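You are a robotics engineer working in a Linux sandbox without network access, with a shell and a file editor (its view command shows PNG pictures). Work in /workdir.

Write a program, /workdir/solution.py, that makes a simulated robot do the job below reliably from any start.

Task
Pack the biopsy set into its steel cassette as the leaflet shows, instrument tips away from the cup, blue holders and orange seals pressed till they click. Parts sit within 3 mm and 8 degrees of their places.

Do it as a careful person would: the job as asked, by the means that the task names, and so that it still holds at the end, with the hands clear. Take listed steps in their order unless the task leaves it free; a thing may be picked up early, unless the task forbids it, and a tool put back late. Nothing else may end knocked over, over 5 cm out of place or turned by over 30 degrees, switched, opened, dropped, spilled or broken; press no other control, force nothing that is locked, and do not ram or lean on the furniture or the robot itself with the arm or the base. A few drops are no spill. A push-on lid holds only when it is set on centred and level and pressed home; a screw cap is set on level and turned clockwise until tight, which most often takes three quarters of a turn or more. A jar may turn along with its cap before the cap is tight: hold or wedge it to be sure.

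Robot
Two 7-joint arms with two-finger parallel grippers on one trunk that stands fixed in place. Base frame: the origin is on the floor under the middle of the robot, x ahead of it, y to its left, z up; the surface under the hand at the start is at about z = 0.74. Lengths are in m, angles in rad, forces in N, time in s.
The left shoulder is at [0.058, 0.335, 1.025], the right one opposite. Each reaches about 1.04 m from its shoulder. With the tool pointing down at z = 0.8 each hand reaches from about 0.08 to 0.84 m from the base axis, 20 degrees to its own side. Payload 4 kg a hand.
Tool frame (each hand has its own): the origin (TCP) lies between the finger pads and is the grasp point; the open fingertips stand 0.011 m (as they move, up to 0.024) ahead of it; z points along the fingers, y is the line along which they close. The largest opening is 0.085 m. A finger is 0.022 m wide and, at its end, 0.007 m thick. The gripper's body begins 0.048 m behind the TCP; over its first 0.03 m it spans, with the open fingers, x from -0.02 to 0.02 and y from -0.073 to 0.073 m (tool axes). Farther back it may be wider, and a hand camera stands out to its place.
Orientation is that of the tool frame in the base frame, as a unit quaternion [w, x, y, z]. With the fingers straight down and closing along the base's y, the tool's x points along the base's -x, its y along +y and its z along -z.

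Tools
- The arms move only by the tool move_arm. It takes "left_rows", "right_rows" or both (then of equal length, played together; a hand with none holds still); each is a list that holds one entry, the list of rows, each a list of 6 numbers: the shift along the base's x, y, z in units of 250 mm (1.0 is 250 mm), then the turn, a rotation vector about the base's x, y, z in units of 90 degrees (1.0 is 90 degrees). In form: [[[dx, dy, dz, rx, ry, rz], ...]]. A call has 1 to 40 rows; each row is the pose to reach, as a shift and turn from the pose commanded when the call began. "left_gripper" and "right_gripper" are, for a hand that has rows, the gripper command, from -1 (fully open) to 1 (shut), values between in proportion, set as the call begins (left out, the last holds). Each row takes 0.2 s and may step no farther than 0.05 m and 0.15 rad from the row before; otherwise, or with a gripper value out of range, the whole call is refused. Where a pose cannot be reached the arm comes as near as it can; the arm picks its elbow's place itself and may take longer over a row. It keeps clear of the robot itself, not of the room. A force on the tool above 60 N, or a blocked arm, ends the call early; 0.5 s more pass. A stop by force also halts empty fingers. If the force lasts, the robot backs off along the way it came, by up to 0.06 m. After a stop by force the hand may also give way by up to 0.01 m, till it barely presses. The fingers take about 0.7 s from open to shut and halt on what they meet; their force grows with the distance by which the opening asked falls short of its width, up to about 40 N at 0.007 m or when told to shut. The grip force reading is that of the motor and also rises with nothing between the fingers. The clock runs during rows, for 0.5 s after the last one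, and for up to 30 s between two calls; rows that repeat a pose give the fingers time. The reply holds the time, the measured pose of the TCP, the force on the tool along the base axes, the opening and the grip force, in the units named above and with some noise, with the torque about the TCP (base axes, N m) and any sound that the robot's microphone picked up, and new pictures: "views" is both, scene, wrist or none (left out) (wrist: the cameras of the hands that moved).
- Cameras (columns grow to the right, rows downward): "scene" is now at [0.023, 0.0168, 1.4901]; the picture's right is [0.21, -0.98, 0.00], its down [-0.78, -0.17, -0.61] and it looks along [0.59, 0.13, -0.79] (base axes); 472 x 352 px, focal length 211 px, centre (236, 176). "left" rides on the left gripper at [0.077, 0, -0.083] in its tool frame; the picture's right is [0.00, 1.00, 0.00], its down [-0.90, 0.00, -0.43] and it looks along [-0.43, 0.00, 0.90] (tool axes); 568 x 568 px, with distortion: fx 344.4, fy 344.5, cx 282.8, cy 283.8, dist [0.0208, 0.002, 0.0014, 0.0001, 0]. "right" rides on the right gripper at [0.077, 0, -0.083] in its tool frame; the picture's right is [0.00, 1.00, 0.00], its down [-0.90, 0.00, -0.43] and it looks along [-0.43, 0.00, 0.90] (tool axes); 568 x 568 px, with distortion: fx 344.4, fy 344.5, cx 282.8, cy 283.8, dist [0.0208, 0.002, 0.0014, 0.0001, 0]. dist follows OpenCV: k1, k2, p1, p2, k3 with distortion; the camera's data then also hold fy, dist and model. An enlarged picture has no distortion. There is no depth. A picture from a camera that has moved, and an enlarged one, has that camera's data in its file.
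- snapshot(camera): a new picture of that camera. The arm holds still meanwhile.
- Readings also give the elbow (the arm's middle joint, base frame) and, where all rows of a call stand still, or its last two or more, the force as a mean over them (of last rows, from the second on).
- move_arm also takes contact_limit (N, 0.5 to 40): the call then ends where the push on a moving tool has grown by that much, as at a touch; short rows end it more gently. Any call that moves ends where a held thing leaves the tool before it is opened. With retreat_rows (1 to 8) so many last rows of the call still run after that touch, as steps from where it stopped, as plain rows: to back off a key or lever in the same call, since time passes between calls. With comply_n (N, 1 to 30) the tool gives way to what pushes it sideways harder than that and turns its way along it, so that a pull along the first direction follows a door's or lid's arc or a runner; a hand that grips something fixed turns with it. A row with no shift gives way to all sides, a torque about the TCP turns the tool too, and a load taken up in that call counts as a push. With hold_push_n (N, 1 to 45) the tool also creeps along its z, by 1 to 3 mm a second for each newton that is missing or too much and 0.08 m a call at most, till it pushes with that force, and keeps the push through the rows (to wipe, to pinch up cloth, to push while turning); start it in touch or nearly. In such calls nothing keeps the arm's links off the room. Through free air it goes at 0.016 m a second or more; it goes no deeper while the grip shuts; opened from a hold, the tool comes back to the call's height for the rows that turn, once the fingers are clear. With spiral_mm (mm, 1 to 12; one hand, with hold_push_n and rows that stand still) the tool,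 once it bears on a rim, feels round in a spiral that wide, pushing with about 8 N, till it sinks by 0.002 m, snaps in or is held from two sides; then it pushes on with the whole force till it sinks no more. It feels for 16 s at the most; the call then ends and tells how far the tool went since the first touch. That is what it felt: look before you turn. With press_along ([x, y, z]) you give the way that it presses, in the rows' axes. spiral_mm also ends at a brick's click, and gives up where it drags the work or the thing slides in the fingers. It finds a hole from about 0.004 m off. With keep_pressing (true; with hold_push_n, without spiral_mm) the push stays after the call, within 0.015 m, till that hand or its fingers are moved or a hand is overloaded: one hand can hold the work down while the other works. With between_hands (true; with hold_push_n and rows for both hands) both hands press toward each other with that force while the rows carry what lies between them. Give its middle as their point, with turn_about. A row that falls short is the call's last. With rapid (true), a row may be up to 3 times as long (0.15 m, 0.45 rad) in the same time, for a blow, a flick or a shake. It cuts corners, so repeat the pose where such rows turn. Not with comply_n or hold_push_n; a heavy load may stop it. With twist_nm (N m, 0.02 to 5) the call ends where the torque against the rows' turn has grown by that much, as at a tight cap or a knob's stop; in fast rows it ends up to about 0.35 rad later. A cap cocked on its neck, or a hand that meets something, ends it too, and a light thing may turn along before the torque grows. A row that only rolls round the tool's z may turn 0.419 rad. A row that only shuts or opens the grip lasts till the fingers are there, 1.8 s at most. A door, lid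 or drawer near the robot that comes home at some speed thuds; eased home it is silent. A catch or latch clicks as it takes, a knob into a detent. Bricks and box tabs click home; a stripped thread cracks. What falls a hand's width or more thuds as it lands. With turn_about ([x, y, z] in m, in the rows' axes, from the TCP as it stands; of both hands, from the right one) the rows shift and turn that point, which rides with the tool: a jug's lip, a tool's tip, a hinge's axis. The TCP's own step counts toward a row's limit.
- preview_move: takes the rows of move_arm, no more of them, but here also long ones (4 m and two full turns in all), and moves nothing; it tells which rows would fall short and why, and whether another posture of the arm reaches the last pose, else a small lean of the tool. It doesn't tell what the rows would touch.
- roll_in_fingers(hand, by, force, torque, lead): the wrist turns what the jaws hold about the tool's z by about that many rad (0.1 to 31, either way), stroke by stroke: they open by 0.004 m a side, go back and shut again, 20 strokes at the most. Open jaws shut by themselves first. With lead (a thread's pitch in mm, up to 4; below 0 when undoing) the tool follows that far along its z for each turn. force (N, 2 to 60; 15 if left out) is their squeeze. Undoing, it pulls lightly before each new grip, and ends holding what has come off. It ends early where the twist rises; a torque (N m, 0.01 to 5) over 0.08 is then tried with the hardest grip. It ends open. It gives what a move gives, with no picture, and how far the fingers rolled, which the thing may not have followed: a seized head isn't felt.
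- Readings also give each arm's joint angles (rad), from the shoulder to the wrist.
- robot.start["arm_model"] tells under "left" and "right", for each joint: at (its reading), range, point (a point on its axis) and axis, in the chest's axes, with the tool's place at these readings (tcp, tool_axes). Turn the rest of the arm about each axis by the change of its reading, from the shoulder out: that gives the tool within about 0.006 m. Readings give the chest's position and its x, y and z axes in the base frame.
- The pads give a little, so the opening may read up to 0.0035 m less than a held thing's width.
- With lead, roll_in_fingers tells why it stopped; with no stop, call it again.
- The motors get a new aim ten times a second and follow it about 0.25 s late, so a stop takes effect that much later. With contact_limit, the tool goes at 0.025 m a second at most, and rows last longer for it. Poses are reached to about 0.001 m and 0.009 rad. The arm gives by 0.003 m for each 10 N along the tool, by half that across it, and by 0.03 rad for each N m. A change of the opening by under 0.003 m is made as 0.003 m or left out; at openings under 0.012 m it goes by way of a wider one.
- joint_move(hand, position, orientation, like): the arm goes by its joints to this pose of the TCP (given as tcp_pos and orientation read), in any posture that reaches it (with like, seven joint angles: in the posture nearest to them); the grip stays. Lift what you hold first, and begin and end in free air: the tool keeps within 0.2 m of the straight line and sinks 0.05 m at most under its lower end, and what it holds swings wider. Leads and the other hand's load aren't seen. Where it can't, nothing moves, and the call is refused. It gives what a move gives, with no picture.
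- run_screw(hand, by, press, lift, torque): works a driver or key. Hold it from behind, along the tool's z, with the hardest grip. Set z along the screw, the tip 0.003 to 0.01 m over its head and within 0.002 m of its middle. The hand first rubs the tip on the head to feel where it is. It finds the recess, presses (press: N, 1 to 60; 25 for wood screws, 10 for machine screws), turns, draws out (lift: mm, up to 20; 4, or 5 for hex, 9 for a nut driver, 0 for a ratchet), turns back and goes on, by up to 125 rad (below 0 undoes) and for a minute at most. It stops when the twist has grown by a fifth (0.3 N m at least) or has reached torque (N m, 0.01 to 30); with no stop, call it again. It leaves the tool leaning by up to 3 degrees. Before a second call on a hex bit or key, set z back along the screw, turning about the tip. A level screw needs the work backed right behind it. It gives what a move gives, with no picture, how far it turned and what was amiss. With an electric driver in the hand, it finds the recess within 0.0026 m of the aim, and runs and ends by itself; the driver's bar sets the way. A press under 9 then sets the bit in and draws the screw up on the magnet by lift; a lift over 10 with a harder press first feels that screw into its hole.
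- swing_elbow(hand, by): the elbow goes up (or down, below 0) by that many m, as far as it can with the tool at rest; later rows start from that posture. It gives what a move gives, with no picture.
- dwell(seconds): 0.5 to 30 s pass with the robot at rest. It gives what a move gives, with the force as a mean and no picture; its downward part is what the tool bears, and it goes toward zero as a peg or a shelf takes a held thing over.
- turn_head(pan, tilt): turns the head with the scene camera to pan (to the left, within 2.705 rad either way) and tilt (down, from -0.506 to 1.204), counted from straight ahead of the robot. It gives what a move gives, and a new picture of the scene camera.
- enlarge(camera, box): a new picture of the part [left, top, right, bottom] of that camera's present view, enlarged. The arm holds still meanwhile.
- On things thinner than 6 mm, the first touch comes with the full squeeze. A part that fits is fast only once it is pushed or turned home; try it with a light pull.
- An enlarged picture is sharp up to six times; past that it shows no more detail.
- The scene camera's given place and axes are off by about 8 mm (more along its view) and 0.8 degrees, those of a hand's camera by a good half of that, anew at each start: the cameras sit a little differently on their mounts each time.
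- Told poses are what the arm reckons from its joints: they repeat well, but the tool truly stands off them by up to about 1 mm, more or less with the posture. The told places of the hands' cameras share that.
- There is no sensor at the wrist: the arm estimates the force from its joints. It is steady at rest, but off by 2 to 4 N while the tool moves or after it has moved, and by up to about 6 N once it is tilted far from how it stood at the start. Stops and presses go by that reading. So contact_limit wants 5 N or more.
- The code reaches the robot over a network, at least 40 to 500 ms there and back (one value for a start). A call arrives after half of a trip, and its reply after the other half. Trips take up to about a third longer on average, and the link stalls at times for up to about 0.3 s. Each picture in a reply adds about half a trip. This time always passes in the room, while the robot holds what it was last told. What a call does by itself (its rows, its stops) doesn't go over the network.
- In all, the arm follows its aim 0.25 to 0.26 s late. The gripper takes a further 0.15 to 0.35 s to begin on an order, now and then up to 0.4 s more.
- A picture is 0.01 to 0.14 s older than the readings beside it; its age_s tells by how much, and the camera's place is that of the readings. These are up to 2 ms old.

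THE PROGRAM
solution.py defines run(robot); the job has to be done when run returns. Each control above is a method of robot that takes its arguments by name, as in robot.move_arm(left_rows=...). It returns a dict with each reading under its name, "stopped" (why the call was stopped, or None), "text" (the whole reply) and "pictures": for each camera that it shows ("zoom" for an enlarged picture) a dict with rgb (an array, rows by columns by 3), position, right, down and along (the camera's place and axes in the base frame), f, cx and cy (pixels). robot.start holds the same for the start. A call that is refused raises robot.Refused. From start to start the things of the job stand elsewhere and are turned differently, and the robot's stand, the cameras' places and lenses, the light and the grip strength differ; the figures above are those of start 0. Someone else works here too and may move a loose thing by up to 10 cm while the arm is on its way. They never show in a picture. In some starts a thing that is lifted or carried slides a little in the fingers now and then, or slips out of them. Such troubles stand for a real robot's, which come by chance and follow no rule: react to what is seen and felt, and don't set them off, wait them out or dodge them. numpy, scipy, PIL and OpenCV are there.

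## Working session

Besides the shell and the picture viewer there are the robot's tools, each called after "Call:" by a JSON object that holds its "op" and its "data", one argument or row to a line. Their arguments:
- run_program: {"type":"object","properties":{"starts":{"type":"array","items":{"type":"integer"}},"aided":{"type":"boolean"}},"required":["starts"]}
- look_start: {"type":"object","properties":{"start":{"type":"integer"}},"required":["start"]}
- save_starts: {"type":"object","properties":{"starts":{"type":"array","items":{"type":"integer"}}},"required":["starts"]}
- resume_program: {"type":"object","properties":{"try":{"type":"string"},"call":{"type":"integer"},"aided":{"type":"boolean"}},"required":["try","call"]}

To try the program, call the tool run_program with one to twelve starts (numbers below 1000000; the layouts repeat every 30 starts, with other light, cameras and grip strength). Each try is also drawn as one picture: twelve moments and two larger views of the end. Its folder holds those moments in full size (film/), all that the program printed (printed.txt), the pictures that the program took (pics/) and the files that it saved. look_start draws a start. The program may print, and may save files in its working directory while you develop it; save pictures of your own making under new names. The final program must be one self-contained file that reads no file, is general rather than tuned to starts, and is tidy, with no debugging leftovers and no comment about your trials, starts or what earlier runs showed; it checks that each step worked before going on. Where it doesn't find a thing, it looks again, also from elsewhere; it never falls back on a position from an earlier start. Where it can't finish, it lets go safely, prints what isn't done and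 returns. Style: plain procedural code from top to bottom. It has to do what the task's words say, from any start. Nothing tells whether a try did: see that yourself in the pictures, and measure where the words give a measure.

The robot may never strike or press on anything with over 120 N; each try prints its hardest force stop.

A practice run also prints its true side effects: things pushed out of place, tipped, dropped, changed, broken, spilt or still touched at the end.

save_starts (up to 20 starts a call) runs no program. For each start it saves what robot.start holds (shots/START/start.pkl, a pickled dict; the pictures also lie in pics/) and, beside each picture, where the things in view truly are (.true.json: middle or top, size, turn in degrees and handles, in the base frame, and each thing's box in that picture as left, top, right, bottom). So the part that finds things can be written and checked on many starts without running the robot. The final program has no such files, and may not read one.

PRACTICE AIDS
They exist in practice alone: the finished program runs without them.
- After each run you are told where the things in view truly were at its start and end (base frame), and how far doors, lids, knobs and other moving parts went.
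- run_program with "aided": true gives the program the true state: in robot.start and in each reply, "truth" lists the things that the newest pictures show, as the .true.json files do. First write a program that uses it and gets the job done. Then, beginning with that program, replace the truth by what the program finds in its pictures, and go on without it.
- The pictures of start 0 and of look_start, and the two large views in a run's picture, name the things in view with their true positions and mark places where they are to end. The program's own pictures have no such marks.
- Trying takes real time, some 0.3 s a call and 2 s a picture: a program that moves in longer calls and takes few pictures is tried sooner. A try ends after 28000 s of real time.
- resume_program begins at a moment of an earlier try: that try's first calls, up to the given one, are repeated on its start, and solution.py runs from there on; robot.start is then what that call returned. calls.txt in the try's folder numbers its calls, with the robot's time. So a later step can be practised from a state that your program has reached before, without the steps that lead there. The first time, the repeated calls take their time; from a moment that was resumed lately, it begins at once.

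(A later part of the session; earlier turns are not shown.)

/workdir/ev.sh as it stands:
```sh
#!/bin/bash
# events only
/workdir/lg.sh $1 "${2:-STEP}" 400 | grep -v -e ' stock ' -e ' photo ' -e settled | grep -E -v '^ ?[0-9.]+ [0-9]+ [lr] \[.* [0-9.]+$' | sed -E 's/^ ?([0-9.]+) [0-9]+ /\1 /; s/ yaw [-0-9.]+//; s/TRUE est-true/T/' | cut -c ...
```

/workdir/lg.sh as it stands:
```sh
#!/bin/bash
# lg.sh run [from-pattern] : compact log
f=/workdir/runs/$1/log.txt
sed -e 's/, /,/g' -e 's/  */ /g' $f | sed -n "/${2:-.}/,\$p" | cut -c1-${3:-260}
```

```bash
cd /workdir && ls && ./ev.sh 014_start6 "STEP lid"
```

```text
__pycache__
build.sh
cal1.py
cal2.py
cal3.py
cal4.py
cal5.py
cas6.pkl
det1.py
dev.py
e.py
ev.sh
fit1.py
fix10.py
leaf1.py
lg.sh
lib0.py
m.png
m1.png
m2.png
meas1.py
meas2.py
meas3.py
meas4.py
meas5.py
mont.py
off.py
pics
plan1.py
plan2.py
runs
sc1.py
shots
solution.py
src
start0
tab.py
tab2.py
vm.py
883.5 STEP lid
891.9 examine lid 0.66/0 0.66/0 0.66/0 [452.0,-100.1,755.7] [0.2,0.5,89.9] T [0.1,-0.0,0.2] tilt 0 (est 0.5)
891.9 plan lid 0.12 2 | take left g18 0.1 [447,-100,783,0,-16,0] | seat left g18 0.0 [609,-101,815,0,-16,0]
905.8 last look lid 0.71 0.66 [-0.1,-0.3,-0.1] [0.0,-0.1,-0.1] T [-0.0,-0.3,0.1] tilt 0 (est 0.4)
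917.9 in hand lid 0.46 [-0.8,-0.1,-0.1] [0.1,1.0,0.1] T [-1.1,0.2,0.2] tilt 1 (est 1.2)
919.8 cassette 64 62 [-0.15,-0.87,-0.17,-0.06]
927.8 short 1.2
928.9 INSERTED lid short 1.2 clicks 0
933.3 CHECK lid 0.69 [0.6,-0.1,0.0] [-0.3,-0.3,0.1] T [-1.2,0.5,-0.0] tilt 0 (est 0.0)
933.3 STEP seal
947.7 examine seal 0.72/0 0.71/0 0.29/90 0.31/90 0.54/179 0.72/0 0.33/90 0.53/179 [587.2,-469.0,739.5] [0.1,0.7,-1.4] T [-0.7,0.0,0.0] tilt 0 (est 0.7)
947.7 plan seal 0.09 4 | take right g12 0.0 [584,-468,769,-1,-7,-16] | seat right g12 0.0 [611,27,819,2,-8,30]
952.2 last look seal 0.97 0.66 [0.1,0.2,-0.1] [-0.0,0.0,0.1] T [-0.6,0.2,0.5] tilt 0 (est 0.7)
966.7 in hand seal 0.78 [0.2,0.1,-0.0] [0.1,-1.2,-0.0] T [-0.3,0.4,-0.2] tilt 1 (est 1.2)
968.6 cassette 16 16 [-0.27,0.51,0.65,0.05]
972.0 r [610.8,27.1,829.4] [2.4,-8.9,29.7] err [0.1,-0.2,11.0] F [0.9,1.1,2.5] w 0.0171 40.8 stopped in row 5 (right hand): the force on the tool changed by as much as was asked; the commanded pose no
972.0 short 9.6
979.0 r [610.7,27.1,820.1] [2.4,-9.7,29.7] err [2.4,1.7,15.7] F [-3.3,-2.0,21.6] w 0.0175 40.7 heard: snap
980.1 INSERTED seal short 0.3 clicks 1
984.9 CHECK seal 0.97 [0.1,-0.1,0.2] [-0.2,0.2,0.1] T [-0.1,0.0,-0.4] tilt 0 (est 0.0)
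984.9 STEP seal
984.9 TROUBLE seal out of sight
984.9 TROUBLE seal out of sight
984.9 TROUBLE seal out of sight
984.9 TROUBLE seal out of sight
984.9 TROUBLE seal out of sight
984.9 TROUBLE seal out of sight
```

```bash
cd /workdir && cat src/a_base.py src/b_shapes.py
```

```text
"""Packs the biopsy set into its cassette in the order of the leaflet.

Poses are 4 x 4 matrices in the base frame and lengths are in m; shapes are written in mm.
"""
import itertools
import pickle, time  #D

import cv2
import numpy as np
from scipy.optimize import least_squares
from scipy.spatial import ConvexHull, cKDTree
from scipy.spatial.transform import Rotation

MM = 0.001
X, Y, Z = np.eye(3)
HANDS = ("left", "right")
SIDE = {"left": 1, "right": -1}

state = {}


class Trouble(Exception):
    """A step did not work out and has to be tried afresh."""


def note(*words):  #D
    with open("log.txt", "a") as f:  #D
        print("%6.1f" % state.get("reply", {}).get("time", 0), "%5.0f" % time.process_time(), *words, file=f)  #D
def brief(pose):  #D
    return "%s %s" % (np.round(pose[:3, 3] / MM, 1).tolist(), np.round(np.degrees(rotvec(pose)), 1).tolist())  #D
TRUE = {"white bush": "white guide bush", "black bush": "black guide bush", "pink bush": "pink guide bush", "cup": "small steel cup", "vial": "steam indicator vial", "seal": "tamper seal", "block": "silicone guide block", "bar": "notched silicone bar", "lid": "cassette lid", "purple gauge": "depth gauge", "red probe": "ball probe", "green tamper": "tissue tamper", "yellow obturator": "blunt obturator"}  #D
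def versus(name, pose):  #D
    c = SHAPES[name]["corners"]  #D
    centre = apply(pose, (c.max(0) + c.min(0)) / 2)  #D
    ts = [t for t in state.get("truth") or [] if t["name"] == TRUE[name]]  #D
    if not ts: return ""  #D
    t = min(ts, key=lambda t: length(centre - t["centre"]))  #D
    return "TRUE est-true %s yaw %s tilt %s (est %.1f)" % (np.round((centre - t["centre"]) / MM, 1).tolist(), t["yaw"], t["tilt"], angle_between(pose[:3, 2], Z))  #D
# ---------------------------------------------------------------- geometry

def shift(x=0.0, y=0.0, z=0.0):
    pose = np.eye(4)
    pose[:3, 3] = x, y, z
    return pose


def spin(vector):
    pose = np.eye(4)
    pose[:3, :3] = cv2.Rodrigues(np.asarray(vector, float))[0]
    return pose


def turn(axis, degrees):
    return spin(axis * np.radians(degrees))


def rotvec(pose):
    return Rotation.from_matrix(pose[:3, :3]).as_rotvec()


def inverse(pose):
    return np.linalg.inv(pose)


def apply(pose, points):
    return points @ pose[:3, :3].T + pose[:3, 3]


def placed_at(pose, point):
    pose = pose.copy()
    pose[:3, 3] = point
    return pose


def length(vectors):
    return np.linalg.norm(vectors, axis=-1)


def unit(vectors):
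    return vectors / np.maximum(length(vectors), 1e-12)[..., None]


def heading(vector):
    return np.degrees(np.arctan2(vector[1], vector[0]))


def angle_between(a, b):
    return np.degrees(np.arccos(np.clip(unit(a) @ unit(b), -1, 1)))


def nudge(step):
    """The small motion made of three shifts and a rotation vector."""
    return shift(*step[:3]) @ spin(step[3:6])


# ---------------------------------------------------------------- shapes: unions of convex solids

def solid(corners):
    """A convex solid: corners, face planes and points along the edges (place, direction, two normals)."""
    corners = np.array(corners, float) * MM
    hull = ConvexHull(corners)
    spacing = np.clip(np.ptp(corners, axis=0).max() / 45, 1.2 * MM, 6 * MM)
    edges = []
    for facet, neighbours in enumerate(hull.neighbors):
        for k, neighbour in enumerate(neighbours):
            n1, n2 = hull.equations[[facet, neighbour], :3]
            if neighbour > facet and n1 @ n2 < 0.9999:
                a, b = corners[np.delete(hull.simplices[facet], k)]
                count = round(length(b - a) / spacing)
                edges += [(a + (b - a) * (i + 0.5) / count, unit(b - a), n1, n2) for i in range(count)]
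    return {"corners": corners, "planes": np.unique(hull.equations.round(6), axis=0), "edges": np.array(edges)}


def box(x, y, z):
    return solid(list(itertools.product(x, y, z)))


def slab(x, y, half_x, half_y, z):
    return box((x - half_x, x + half_x), (y - half_y, y + half_y), z)


def drum(*rings, x=0, y=0):
    """A solid of revolution through rings of (radius, height)."""
    sides = 16 if rings[0][0] < 6 else 32
    angles = np.arange(sides) * 2 * np.pi / sides
    return solid([(x + r * np.cos(a), y + r * np.sin(a), z) for r, z in rings for a in angles])


def disc(radius, z, x=0, y=0):
    """The rim of a hole in a face."""
    return drum((radius, z - 0.04), (radius, z + 0.04), x=x, y=y)


def shape(*solids, colour=None):
    """Joins solids, the first of which bears the colour, and drops the edges along their joints."""
    kept = []
    for piece in solids:
        edges = piece["edges"]
        for neighbour in solids:
            for normal in (2, 3):
                probe = np.c_[edges[:, 0] + 0.2 * MM * edges[:, normal], np.ones(len(edges))]
                buried = (probe @ neighbour["planes"].T).max(axis=1) < 0.01 * MM
                edges = edges[~buried | (np.ptp(piece["corners"][:, 2]) < 0.1 * MM)]
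        kept.append(edges)
    corners = np.vstack([piece["corners"] for piece in solids])
    return {"solids": solids, "edges": np.vstack(kept), "corners": corners, "colour": colour,
            "middle": solids[0]["corners"].mean(axis=0), "size": np.ptp(corners, axis=0).max()}


def tooth(left, right):
    profile = (left, 14), (right, 14), (right, 20), (right - 3, 23), (left + 3, 23), (left, 20)
    return solid([(x, y, z) for x, z in profile for y in (-6, 6)])


def bush(colour):
    return shape(drum((6.5, 16), (6.5, 29)), drum((5, 0), (5, 16)), disc(1.6, 29), colour=colour)


def instrument(colour, *tip):
    return shape(drum((6, -32.5), (7.3, -31), (7.3, 31), (6, 32.5)), drum((3, -54), (3, 54)), *tip, colour=colour)


BLUE = (50, 100, 148)
SHAPES = {
    "block": shape(slab(0, 0, 36, 12, (0, 15)), *[disc(5.4, 15, x) for x in (-25, 0, 25)], colour=BLUE),
    "bar": shape(slab(0, 0, 62, 6, (0, 14)),
                 *[tooth(max(x - 11.3, -62), min(x + 11.3, 62)) for x in range(-60, 61, 30)], colour=BLUE),
    "red probe": instrument((150, 35, 35), drum((1.3, 54), (1.3, 64)), drum((2.4, 64), (2.4, 69))),
    "yellow obturator": instrument((190, 150, 30), drum((3, 54), (3, 61), (1.2, 69))),
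    "green tamper": instrument((35, 115, 55), drum((1.7, 54), (1.7, 65)), drum((4.5, 65), (4.5, 69))),
    "purple gauge": instrument((105, 70, 140), drum((5, 54.5), (5, 59.5)), drum((1.2, 59.5), (1.2, 69))),
    "white bush": bush((180, 177, 171)),
    "black bush": bush((36, 36, 36)),
    "pink bush": bush((158, 104, 120)),
    "vial": shape(drum((8, 21.5), (8, 32)), drum((7, 0), (7, 21.5)), colour=(95, 67, 48)),
    "cup": shape(drum((18, 0), (18, 28)), disc(15, 28), colour=(130, 130, 130)),
    "seal": shape(drum((9, 0), (9, 15.5), (7.5, 17)), disc(3.7, 0), colour=(160, 85, 36)),
    "lid": shape(slab(0, 0, 30, 7, (3, 21)), slab(0, 0, 118, 73, (0, 3)), slab(0, 0, 114, 69, (2.96, 3.04)),
                 *[disc(r, 3, x) for r in (4.2, 8.5) for x in (-130, 130)], colour=(50, 103, 105)),
    "floor": shape(slab(0, 0, 73, 118, (-4, 0)), slab(0, 78, 65.5, 9.2, (0, 4)), slab(0, -6, 65.5, 9.2, (0, 4)),
                   slab(-24, -86, 39.5, 15.4, (0, 4)), drum((21.3, 0), (21.3, 5.3), x=42, y=-74),
                   drum((10, 0), (10, 9.3), x=-20, y=-50)),
    "walls": shape(*[piece for s in (-1, 1) for piece in (
        slab(71.5 * s, 0, 1.5, 118, (0, 35.5)), slab(0, 116.5 * s, 70, 1.5, (0, 35.5)),
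        slab(0, 130 * s, 14, 12, (27, 33)), drum((3.3, 33), (3.3, 46), (2.1, 49.3), y=130 * s))]),
    "board": shape(slab(0, 0, 170, 290, (0, 8)), slab(25, -225, 11, 51, (8, 18)), slab(-47, -226, 13, 13, (8, 18)),
                   slab(-116.5, 221, 6, 65, (8, 31)), slab(-32, 221, 6, 65, (8, 31)),
                   *[piece for s in (-1, 1) for piece in (
                       slab(-83, 68 * s, 48, 4, (8, 16)), slab(80, 122 * s, 25, 3, (8, 16)),
                       slab(3, 88 * s, 3, 14, (8, 16)), slab(157, 88 * s, 3, 14, (8, 16)))]),
    "leaflet": shape(solid([(x, y, z) for x, z in ((0, 0), (193, 0), (134, 265)) for y in (-210, 210)])),
    "table": shape(slab(0, 0, 900, 1200, (-50, 0)), slab(680, 0, 300, 1200, (0, 150))),
    "finger": shape(box((-11, 11), (0, 7.5), (-38, 0)),
                    solid([(x, y, z) for x in (-11, 11) for y, z in ((7, -2), (13.5, -7), (14.5, -40), (7, -40))]),
                    solid([(x * w, y, z) for x in (-1, 1) for w, y, z in (
                        (14, 7, -38), (14, 16, -38), (14, 33, -46), (20, 48, -100), (20, 7, -100))])),
    "palm": shape(slab(0, 0, 20, 42, (-92, -48)), drum((43, -380), (43, -92)), slab(-43, 0, 13, 22, (-125, -78)),
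                  slab(81, 0, 19, 24, (-118, -79)), slab(60, 0, 22, 48, (-182, -120))),
}
INSTRUMENTS = ("purple gauge", "green tamper", "yellow obturator", "red probe")
KIND = {"block": "block", "bar": "bar", **{name: "instrument" for name in INSTRUMENTS},
        "white bush": "bush", "black bush": "bush", "pink bush": "bush",
        "vial": "vial", "cup": "cup", "lid": "lid", "seal": "seal"}

# The ways a kind of part can rest, the right way up first, and the turn after which each looks the same.
UPRIGHT, LYING, ON_SIDE, INVERTED = np.eye(4), turn(Y, 90), turn(X, 90), turn(X, 180)
RESTS = {"block": [(UPRIGHT, 180), (ON_SIDE, 360), (INVERTED, 180)],
         "bar": [(UPRIGHT, 180), (ON_SIDE, 360)],
         "instrument": [(LYING, 360)],
         "bush": [(UPRIGHT, 1), (turn(Y, 86), 360), (INVERTED, 1)],
         "vial": [(UPRIGHT, 1), (turn(Y, 87), 360), (INVERTED, 1)],
         "cup": [(UPRIGHT, 1), (LYING, 360), (INVERTED, 1)],
         "seal": [(UPRIGHT, 1), (LYING, 360), (INVERTED, 1)],
         "lid": [(UPRIGHT, 180)]}


def seat(x, y, z, orientation=UPRIGHT):
    return shift(x * MM, y * MM, z * MM) @ orientation


# The leaflet's steps: part, its place in the cassette, how deep it goes in (mm) and the push it may need (N).
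TIP_LEFT = turn(Z, 90) @ LYING
STEPS = [("block", seat(-24, -86, 0), 4, 50), ("bar", seat(0, 78, 0), 4, 50), ("bar", seat(0, -6, 0), 4, 50),
         *[(name, seat(x, 36, 17, TIP_LEFT), 9, 0) for name, x in zip(INSTRUMENTS, (45, 15, -15, -45))],
         ("white bush", seat(-49, -86, 4), 11, 50), ("black bush", seat(-24, -86, 4), 11, 50),
         ("pink bush", seat(1, -86, 4), 11, 50), ("vial", seat(-20, -50, 0), 9.3, 0), ("cup", seat(42, -74, 0), 5.3, 0),
         ("lid", seat(0, 0, 35.5, turn(Z, 90)), 14, 0),
         ("seal", seat(0, 130, 38.5), 11, 50), ("seal", seat(0, -130, 38.5), 11, 50)]
```

```bash
cd /workdir && cat src/c_arm.py src/d_cam.py
```

```text
# ---------------------------------------------------------------- the arms

UPPER_ARM, FOREARM, WRIST = 0.421, 0.3145, 0.3095
JOINT_SIGNS = {"left": np.array([-1, 1, 1, 1, 1, 1, 1]), "right": np.array([1, 1, -1, 1, -1, 1, -1])}
DOWN = turn(X, 180)


def shoulder(hand):
    return np.array([0.06, 0.335 * SIDE[hand], 1.025])


def other(hand):
    return "left" if hand == "right" else "right"


def tool_from_joints(hand, joints):
    a = joints * JOINT_SIGNS[hand]
    pose = shift(*shoulder(hand))
    for i, link in enumerate((UPPER_ARM, FOREARM, WRIST)):
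        pose = pose @ spin(Z * a[2 * i]) @ spin(Y * a[2 * i + 1]) @ shift(z=link)
    return pose @ spin(Z * (a[6] + np.pi))


def postures(hand, tools):
    """Elbow-up joint angles for many tool poses, and how strained each is (inf: out of reach)."""
    span = tools[:, :3, 3] - WRIST * tools[:, :3, 2] - shoulder(hand)
    distance = length(span)
    bend = np.arccos(np.clip((distance ** 2 - UPPER_ARM ** 2 - FOREARM ** 2) / (2 * UPPER_ARM * FOREARM), -1, 1))
    joints, least = np.zeros((len(tools), 7)), np.full(len(tools), np.inf)
    for swivel in (0 * bend, 0 * bend + 0.6, 0 * bend - 0.6):
        ahead, aside = FOREARM * np.sin(bend) * np.cos(swivel), FOREARM * np.sin(bend) * np.sin(swivel)
        out = np.sqrt(np.maximum(length(span[:, :2]) ** 2 - aside ** 2, 1e-6))
        pan = np.arctan2(span[:, 1], span[:, 0]) - np.arctan2(aside, out)
        pitch = np.arctan2(out, span[:, 2]) - np.arctan2(ahead, UPPER_ARM + FOREARM * np.cos(bend))
        forearm = Rotation.from_euler("ZYZ", np.c_[pan, pitch, swivel]) * Rotation.from_rotvec(np.outer(bend, Y))
        m = (forearm.inv().as_matrix() @ tools[:, :3, :3] * [-1, -1, 1]).transpose(1, 2, 0)
        twist, flex, roll = np.arctan2(m[1, 2], m[0, 2]), np.arccos(np.clip(m[2, 2], -1, 1)), np.arctan2(m[2, 1], -m[2, 0])
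        excess = np.maximum(np.c_[0.8 - bend, flex - 1.7, 0.5 - flex, abs(twist) - 1.5, abs(roll) - 2.2], 0)
        cost = excess @ [4, 3, 6, 1.5, 2] + 0.4 * abs(swivel) + 0.05 * abs(roll)
        better = (cost < least) & (distance > 0.29) & (distance < 0.72)
        better &= (np.abs(np.c_[flex, twist, roll, pan]) < [1.95, 2.6, 2.8, 1.9]).all(axis=1)
        joints[better], least[better] = np.c_[pan, pitch, swivel, bend, twist, flex, roll][better], cost[better]
    return joints * JOINT_SIGNS[hand], least


def strain(hand, tool):
    return postures(hand, tool[None])[1][0]


def tool_pose(hand):
    w, x, y, z = state["reply"][hand + "_orientation"]
    return shift(*state["reply"][hand + "_tcp_pos"]) @ spin(Rotation.from_quat([x, y, z, w]).as_rotvec())


def opening(hand):
    return state["reply"][hand + "_gripper_width"]


def force(hand):
    return np.array(state["reply"][hand + "_ft_force"])


def take_reply(hand, reply, target):
    """Keeps the readings and the commanded pose; tells whether the call ran to its end."""
    state["reply"] = reply
    state["clicks"] += sum(line.startswith("heard") and ("snap" in line or "click" in line)
                           for line in reply["text"].splitlines())
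    complete = not reply["stopped"] and "out of reach" not in reply["text"]
    state["aim"][hand] = target if complete else tool_pose(hand)
    extra = [l[:230] for l in reply["text"].splitlines() if not l.startswith(("time", "left_", "right_", "chest", "head ", "left joints", "right joints"))]  #D
    note("    ", hand[0], brief(tool_pose(hand) @ DOWN), "err", np.round((tool_pose(hand) - target)[:3, 3] / MM, 1).tolist(), "F", force(hand).tolist(), "w", opening(hand), reply[hand + "_grasp_force"], *extra)  #D
    return complete


def move(hand, *targets, width=None, step=0.04, rest=0, **options):
    """Moves in straight lines through the targets; the fingers set off for the width at once."""
    path = [state["aim"][hand]]
    for target in targets or path[:1]:
        last = path[-1]
        way, swing = (target - last)[:3, 3], rotvec(target @ inverse(last))
        count = int(max(length(way) / step, length(swing) / 0.13)) + 1
        path += [placed_at(spin(swing * share) @ last, last[:3, 3] + way * share) for share in np.arange(1, count + 1) / count]
    path += path[-1:] * rest
    if width is not None:
        options[hand + "_gripper"] = float(np.clip(1 - 2 * width / 0.085, -1, 1))
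    while len(path) > 1:
        rows = []
        for pose in path[1:41]:
            rows.append([*(pose - path[0])[:3, 3] / 0.25, *rotvec(pose @ inverse(path[0])) / (np.pi / 2)])
            if length(rows[-1][3:]) > 1.5:
                break
        path = path[len(rows):]
        options[hand + "_rows"] = [np.array(rows).tolist()]
        if not take_reply(hand, state["robot"].move_arm(**options), path[0]):
            return False
    return True


def swing_to(hand, target):
    """Goes to a pose in free air by the joints."""
    x, y, z, w = Rotation.from_matrix(target[:3, :3]).as_quat().tolist()
    reply = state["robot"].joint_move(hand=hand, position=target[:3, 3].tolist(), orientation=[w, x, y, z],
                                      like=postures(hand, target[None])[0][0].tolist())
    return take_reply(hand, reply, target)


def outward(hand, point, lean, roll=0, sideways=0):
    """A tool orientation that leans away from the shoulder, with the camera on the far side."""
    return turn(Z, heading(point - shoulder(hand))) @ turn(Y, -lean) @ turn(X, sideways) @ turn(Z, roll) @ DOWN


# ---------------------------------------------------------------- keeping clear of things

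def fingertip(width):
    """How far ahead of the TCP the fingertips stand."""
    return np.interp(width, [0, 0.036, 0.06, 0.085], [0.024, 0.023, 0.019, 0.0108])


def fingers(tool, width):
    return [("finger", tool @ turn(Z, angle) @ shift(0, width / 2, fingertip(width))) for angle in (0, 180)]


def skin(name, spacing):
    """Points spread over the surface of a shape."""
    points = [SHAPES[name]["corners"], SHAPES[name]["edges"][::2, 0]]
    for piece in SHAPES[name]["solids"]:
        ranges = [np.arange(values.min() + spacing / 2, values.max(), spacing) for values in piece["corners"].T]
        grid = np.stack(np.meshgrid(*ranges), axis=-1).reshape(-1, 3)
        heights = grid @ piece["planes"][:, :3].T + piece["planes"][:, 3]
        height, normal = heights.max(axis=1), piece["planes"][heights.argmax(axis=1), :3]
        points.append((grid - height[:, None] * normal)[(height < 0) & (height > -spacing)])
    return np.vstack(points)


FINGER_SKIN, PALM_SKIN = skin("finger", 7 * MM), skin("palm", 14 * MM)


def gripper_points(width):
    return np.vstack([PALM_SKIN] + [apply(pose, FINGER_SKIN) for _, pose in fingers(np.eye(4), width)])


def fixtures():
    frames = {"table": "board", "board": "board", "floor": "cassette", "walls": "cassette", "leaflet": "leaflet"}
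    return [(name, state[frame]) for name, frame in frames.items() if frame in state]


def packed_things():
    return [(name, state["cassette"] @ pose) for name, pose in state["packed"]]


def surroundings(but=None):
    return fixtures() + packed_things() + [(part["name"], part["pose"]) for part in state["loose"] if part is not but]


def obstacles(things):
    """The things' solids, each drawn down to the ground: bounding boxes and planes."""
    bounds, planes = [], []
    for name, pose in things:
        for piece in SHAPES[name]["solids"]:
            corners, normals = apply(pose, piece["corners"]), piece["planes"][:, :3] @ pose[:3, :3].T
            normals[:, 2] = np.maximum(normals[:, 2], 0)
            normals = np.vstack([unit(normals[length(normals) > 0.05]), Z])
            bounds.append([[*corners.min(axis=0)[:2], 0], corners.max(axis=0)])
            planes.append((normals.T, (corners @ normals.T).max(axis=0)))
    return np.array(bounds).reshape(-1, 2, 3) + [[-15 * MM], [15 * MM]], planes


def gaps(points, solids):
    """How far the points stay from each solid near them; below zero they are inside."""
    bounds, planes = solids
    result = [15 * MM]
    for i in np.flatnonzero(((bounds[:, 0] < points.max(axis=0)) & (bounds[:, 1] > points.min(axis=0))).all(axis=1)):
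        near = points[points[:, 2] < bounds[i, 1, 2]]
        near = near[((near > bounds[i, 0]) & (near < bounds[i, 1])).all(axis=1)]
        if len(near):
            result.append((near @ planes[i][0] - planes[i][1]).max(axis=1).min())
    return np.array(result)


def held_pose(hand):
    return tool_pose(hand) @ state["held"][hand]["pose"]


def safe_way(hand, target, width):
    """Waypoints to a pose that turn the tool as its joints would and pass over or in front of things."""
    start, begin, end = state["aim"][hand], np.array(state["reply"][hand + "_joint angles"]), postures(hand, target[None])[0][0]
    count = int(max(length((target - start)[:3, 3]) / 0.03, np.abs(end - begin).max() / 0.15,
                    length(rotvec(target @ inverse(start))) / 0.11)) + 2
    errors = [rotvec(pose @ inverse(tool_from_joints(hand, joints))) for pose, joints in ((start, begin), (target, end))]
    way = np.array([placed_at(spin(errors[0] * (1 - s) + errors[1] * s) @ tool_from_joints(hand, begin * (1 - s) + end * s),
                              (start * (1 - s) + target * s)[:3, 3]) for s in np.linspace(0, 1, count)])
    body, idle = gripper_points(max(width, opening(hand))), other(hand)
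    if hand in state["held"]:
        held = state["held"][hand]
        body = np.vstack([body, apply(held["pose"], SHAPES[held["name"]]["edges"][:, 0])])
    things = surroundings() + [("palm", tool_pose(idle)), *fingers(tool_pose(idle), opening(idle))]
    solids = obstacles(things + ([(state["held"][idle]["name"], held_pose(idle))] if idle in state["held"] else []))
    for rise, back in sorted(itertools.product(np.arange(0, 0.33, 0.015), (0, 0.06, 0.12, 0.2)), key=sum):
        raised = way.copy()
        raised[:, 2, 3] = np.maximum(way[:, 2, 3], way[:, 2, 3].min() + rise)
        detour = raised.copy()
        detour[:, 0, 3] = np.minimum(way[:, 0, 3], way[:, 0, 3].max() - back)
        path = [raised[0], *detour, raised[-1]]
        if all(gaps(apply((a + b) / 2, body), solids).min() > 7 * MM and gaps(apply(b, body), solids).min() > 7 * MM
               for a, b in zip(path[:1] + path, path)):
            way = [b for a, b in zip([start] + path, path) if not np.allclose(a, b, atol=1e-5)]
            pauses = [[b] * 2 * int(b[2, 3] > a[2, 3] + 5 * MM) for a, b in ((start, raised[0]), (target, raised[-1]))]
            return pauses[0] + way + pauses[1] + [target]
    raise Trouble("no clear way")


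def travel(hand, target, width=None):
    """Brings a hand through free air to a pose."""
    way = safe_way(hand, target, width or 0)
    if not move(hand, *way, width=width):
        if state["reply"]["stopped"]:
            raise Trouble("stopped on the way")
        note("    short of the way, going by joints")  #D
        above = shift(z=0.07) @ target
        if not (move(hand, shift(z=0.07) @ tool_pose(hand)) and swing_to(hand, above) and move(hand, target)):
            raise Trouble("out of reach")


def park(hand):
    spot = np.array([0.36, 0.52 * SIDE[hand], 1.03])
    if length(tool_pose(hand)[:3, 3] - spot) > 0.02:
        travel(hand, placed_at(outward(hand, spot, -5), spot))


def is_clear(hand, tool):
    return gaps(apply(tool, gripper_points(opening(hand))), obstacles(surroundings())).min() > 12 * MM


# ---------------------------------------------------------------- the hand cameras

TABLE_HEIGHT, FLOOR_HEIGHT = 0.74, 0.012
HOLE_PITCH, HOLE_ROWS, ROWS_UNDER_RIBS = 11 * MM, np.array([5, 9]), (0, 8)


def told_camera(picture):
    axes = np.array([picture["right"], picture["down"], picture["along"]]).T
    return shift(*picture["position"]) @ spin(Rotation.from_matrix(axes).as_rotvec())


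def project(view, points):
    local = apply(inverse(view["camera"]), points)
    return view["centre"] + view["f"] * local[..., :2] / np.maximum(local[..., 2:], 1e-3)


def cast(view, pixels, height):
    """Where the rays through these pixels meet a level plane."""
    pixels = np.atleast_2d(pixels)
    rays = np.c_[(pixels - view["centre"]) / view["f"], np.ones(len(pixels))] @ view["camera"][:3, :3].T
    eye = view["camera"][:3, 3]
    return eye + rays * (height - eye[2]) / np.minimum(rays[:, 2:], -0.05)


def rectify(view, image, plane, half, pixel):
    """The picture as it falls on the x-y plane of a pose; that origin is the middle pixel."""
    count = np.round(np.multiply(half, [1, 1]) / pixel).astype(int)
    cells = np.array([[pixel, 0, -count[0] * pixel], [0, pixel, -count[1] * pixel], [0, 0, 0], [0, 0, 1]])
    lens = np.array([[view["f"], 0, view["centre"][0]], [0, view["f"], view["centre"][1]], [0, 0, 1]])
    excess = pixel / pixel_size(view, plane[:3, 3])
    if excess > 1.3:
        image = cv2.GaussianBlur(image, (0, 0), 0.4 * excess)
    return cv2.warpPerspective(image, lens @ (inverse(view["camera"]) @ plane)[:3] @ cells, tuple(2 * count + 1),
                               flags=cv2.INTER_LINEAR | cv2.WARP_INVERSE_MAP, borderMode=cv2.BORDER_REPLICATE)


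def pixel_size(view, point):
    return length(point - view["camera"][:3, 3]) / view["f"]


def photo(hand, point, half):
    """Lets the arm come to rest and takes an enlarged picture that reaches `half` to each side of a point."""
    state["reply"] = state["robot"].dwell(seconds=0.7)
    lens = state["lens"][hand]
    size = len(lens["rgb"])
    whole = {"camera": tool_pose(hand) @ state["mount"][hand] @ state["skew"][hand],
             "f": lens["f"], "centre": np.array([lens["cx"], lens["cy"]])}
    reach = np.clip(half * lens["f"] / apply(inverse(whole["camera"]), point)[2], size / 12, size / 2 - 4)
    middle = np.clip(project(whole, point), reach + 1, size - reach - 1)
    box = np.round([*middle - reach, *middle + reach]).astype(int).tolist()
    reply = state["robot"].enlarge(camera=hand, box=box)
    state["truth"] = reply.get("truth")  #D
    picture = reply["pictures"]["zoom"]
    told = told_camera(picture)
    view = {"rgb": picture["rgb"] * state["balance"][hand], "told": told, "camera": told @ state["skew"][hand],
            "f": picture["f"], "centre": np.array([picture["cx"], picture["cy"]]),
            "tool": tool_pose(hand), "width": opening(hand)}
    state["shots"] = state.get("shots", 0) + 1  #D
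    view["n"] = state["shots"]  #D
    pickle.dump({**view, "hand": hand, "rgb": picture["rgb"], "balance": state["balance"][hand], "time": state["reply"]["time"], "state": {k: state[k] for k in state if k not in ("robot", "reply", "lens")}}, open("v%03d.pkl" % view["n"], "wb"))  #D
    note("    photo", view["n"], hand)  #D
    return view


def camera_at(hand, orientation, eye):
    """The tool pose that brings the hand's camera to a point."""
    return placed_at(orientation, eye - apply(orientation, state["mount"][hand][:3, 3]))


def look_from(hand, eye):
    """Brings the camera to a point, looking down as squarely as reach and room allow."""
    park(other(hand))
    options = []
    for lean, back in itertools.product(range(-7, 49, 5), (0, 0.04, 0.08, 0.14)):
        tool = camera_at(hand, outward(hand, eye, lean), eye - back * X)
        options.append((strain(hand, tool) + abs(lean - 18) / 25 + 25 * back, len(options), tool))
    for cost, _, tool in sorted(options):
        if cost < np.inf and is_clear(hand, tool):
            return travel(hand, tool, width=0.085)
    raise Trouble("out of sight")


def floor_holes(view, floor, half):
    """Small round dark spots in the plane of the cassette's floor, as points of that plane."""
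    pixel = 0.35 * MM
    grey = cv2.GaussianBlur(rectify(view, view["rgb"].mean(axis=2), floor, half, pixel), (0, 0), 0.8)
    ground = cv2.morphologyEx(grey, cv2.MORPH_CLOSE, cv2.getStructuringElement(cv2.MORPH_ELLIPSE, (15, 15)))
    dark = 1 - grey / (ground + 1)
    _, _, stats, centres = cv2.connectedComponentsWithStats((dark > 0.25).astype(np.uint8))
    wide, high, area = stats[:, 2:].T
    good = (area > 30) & (area < 130) & (np.abs(wide - high) <= 2) & (area > 0.62 * wide * high)
    return np.c_[(centres[good] - np.array(grey.shape[::-1]) // 2) * pixel, np.zeros(good.sum())]


def grid_points(spots):
    """The spots that have two neighbours at the pitch of the grid and none nearer."""
    if len(spots) < 12:
        return spots[:0]
    gaps = cKDTree(spots).query(spots, 3)[0][:, 1:]
    return spots[(np.abs(gaps / HOLE_PITCH - 1) < 0.08).all(axis=1)]


def match_holes(view, floor):
    """Pairs the holes in a picture with the grid: their places on the floor and their pixels."""
    spots = grid_points(floor_holes(view, floor, (0.085, 0.125)))
    if len(spots) < 12:
        return None
    cells = spots[:, :2] / HOLE_PITCH
    seed = cells[np.argmin(length(cells - np.median(cells, axis=0)))]
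    lattice = cells - seed + np.round(seed)
    for reach in (2.5, 4, 6, 9, 25):
        fits = (length(cells - seed) < reach) & (length(lattice - np.round(lattice)) < 0.25)
        if fits.sum() >= 12:
            warp = cv2.findHomography(cells[fits], np.round(lattice[fits]))[0]
            lattice = lattice if warp is None else cv2.perspectiveTransform(cells[None], warp)[0]
    index, fits = np.round(lattice), length(lattice - np.round(lattice)) < 0.1
    best, best_score = None, 10
    for slip in itertools.product(range(-2, 3), repeat=2):
        holes = np.c_[(index - slip) * HOLE_PITCH, np.zeros(len(index))]
        kept = fits & (np.abs(index - slip) <= HOLE_ROWS).all(axis=1) & ~np.isin((index - slip)[:, 1], ROWS_UNDER_RIBS)
        kept &= ~hidden(apply(floor, holes), view["camera"][:3, 3], [("walls", floor)])
        score = kept.sum() - 2 * length(seed - np.round(seed) + slip)
        if score > best_score:
            best, best_score = (holes[kept], project(view, apply(floor, spots[kept]))), score
    return best


def find_cassette(hand):
    """Looks for the perforated floor from several places and returns its rough pose."""
    for x, y in ((0.6, 0.02), (0.6, 0.25), (0.6, -0.15), (0.42, 0.05)):
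        look_from(hand, np.array([x, y, 1.12]))
        level = shift(x + 0.05, y, TABLE_HEIGHT + FLOOR_HEIGHT)
        spots = grid_points(floor_holes(photo(hand, level[:3, 3], 0.24), level, 0.26))
        if len(spots) > 60:
            spots = spots[length(spots - np.median(spots, axis=0)) < 0.14]
            links = spots[cKDTree(spots).query(spots, 2)[1][:, 1]] - spots
            level = level @ spin(Z * np.angle(((links[:, 0] + 1j * links[:, 1]) ** 4).sum()) / 4)
            local = apply(inverse(placed_at(level, 0)), spots)
            return level @ shift(*np.percentile(local, [3, 97], axis=0).mean(axis=0))
    raise Trouble("the cassette is not to be seen")


def calibrate(hand):
    """Finds how the camera sits on its hand, and the cassette's pose, from views of the floor's holes."""
    floor, sights, guess = state["cassette"], [], np.zeros(10)
    spread = np.array([5 * MM] * 3 + [0.01] * 3 + [0.02, 0.02, 5 * MM, 0.1])

    def floor_for(x):
        return floor @ shift(*x[6:9]) @ spin(Z * x[9])

    def misfit(x):
        errors = [(project({**view, "camera": view["told"] @ nudge(x)}, apply(floor_for(x), holes)) - pixels).ravel()
                  * pixel_size(view, floor[:3, 3]) / MM / np.sqrt(len(holes)) for view, holes, pixels in sights]
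        return np.concatenate(errors + [0.1 * x / spread])

    for lean, roll, sideways, distance in ((25, 0, 0, 0.33), (22, 80, 0, 0.27), (12, 130, 0, 0.3),
                                           (32, 0, 22, 0.25), (32, 0, -22, 0.27), (18, -85, 0, 0.26)):
        for extra in (0, 6, 12, 18):
            orientation = outward(hand, floor[:3, 3], lean + extra, roll, sideways)
            sight = apply(orientation @ placed_at(state["mount"][hand], 0), unit(np.array([0, -0.12, 1])))
            tool = camera_at(hand, orientation, floor[:3, 3] - distance * sight)
            if strain(hand, tool) < 2.5:
                break
        else:
            continue
        travel(hand, tool)
        view = photo(hand, floor[:3, 3], 0.125)
        match = match_holes(view, floor_for(guess))
        if match is not None:
            sights.append((view, *match))
            guess = least_squares(misfit, guess, loss="soft_l1", f_scale=0.02, x_scale=spread).x
            state["skew"][hand] = nudge(guess)
            note("calib", len(match[0]), np.round(guess / MM, 1).tolist(), "rms", np.round(np.sqrt((misfit(guess)[:-10] ** 2).sum() / len(sights)), 3))  #D
    if len(sights) < 4:
        raise Trouble("too few views of the cassette's floor")
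    state["cassette"] = floor_for(guess)
    view = {**sights[0][0], "camera": sights[0][0]["told"] @ state["skew"][hand]}
    steel = np.median(rectify(view, view["rgb"], state["cassette"], (0.05, 0.09), MM).reshape(-1, 3), axis=0)
    state["balance"][hand] = state["balance"][hand] * steel.mean() / steel
    note("cassette", brief(state["cassette"]), "steel", steel, "skew", brief(state["skew"][hand]))  #D


def sight_cassette(view):
    """Corrects the cassette's pose by the holes that a near view shows."""
    floor = state["cassette"]
    spots = floor_holes(view, floor, (0.064, 0.108))
    slip = np.angle(np.exp(2j * np.pi * spots / HOLE_PITCH).sum(axis=0)) / (2 * np.pi) * HOLE_PITCH
    holes = np.round((spots - slip) / HOLE_PITCH) * HOLE_PITCH
    near = length(spots - slip - holes) < 2.5 * MM
    holes, pixels = holes[near], project(view, apply(floor, spots[near]))

    def floor_for(x):
        return floor @ shift(*x[:3] * MM) @ turn(Z, x[3])

    def errors(x):
        return (apply(inverse(floor_for(x)), cast(view, pixels, floor_for(x)[2, 3])) - holes)[:, :2] / MM

    if len(holes) >= 8:
        x = least_squares(lambda x: np.r_[errors(x).ravel(), x * [0.02, 0.02, 0.15, 0.15]], [*slip / MM, 0],
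                          loss="cauchy", f_scale=0.2).x
        agreeing = np.sum(length(errors(x)) < 0.35)
        note("    cassette", len(holes), agreeing, np.round(x, 2).tolist())  #D
        if agreeing >= max(8, len(holes) / 2):
            state["cassette"] = floor_for(x)
```

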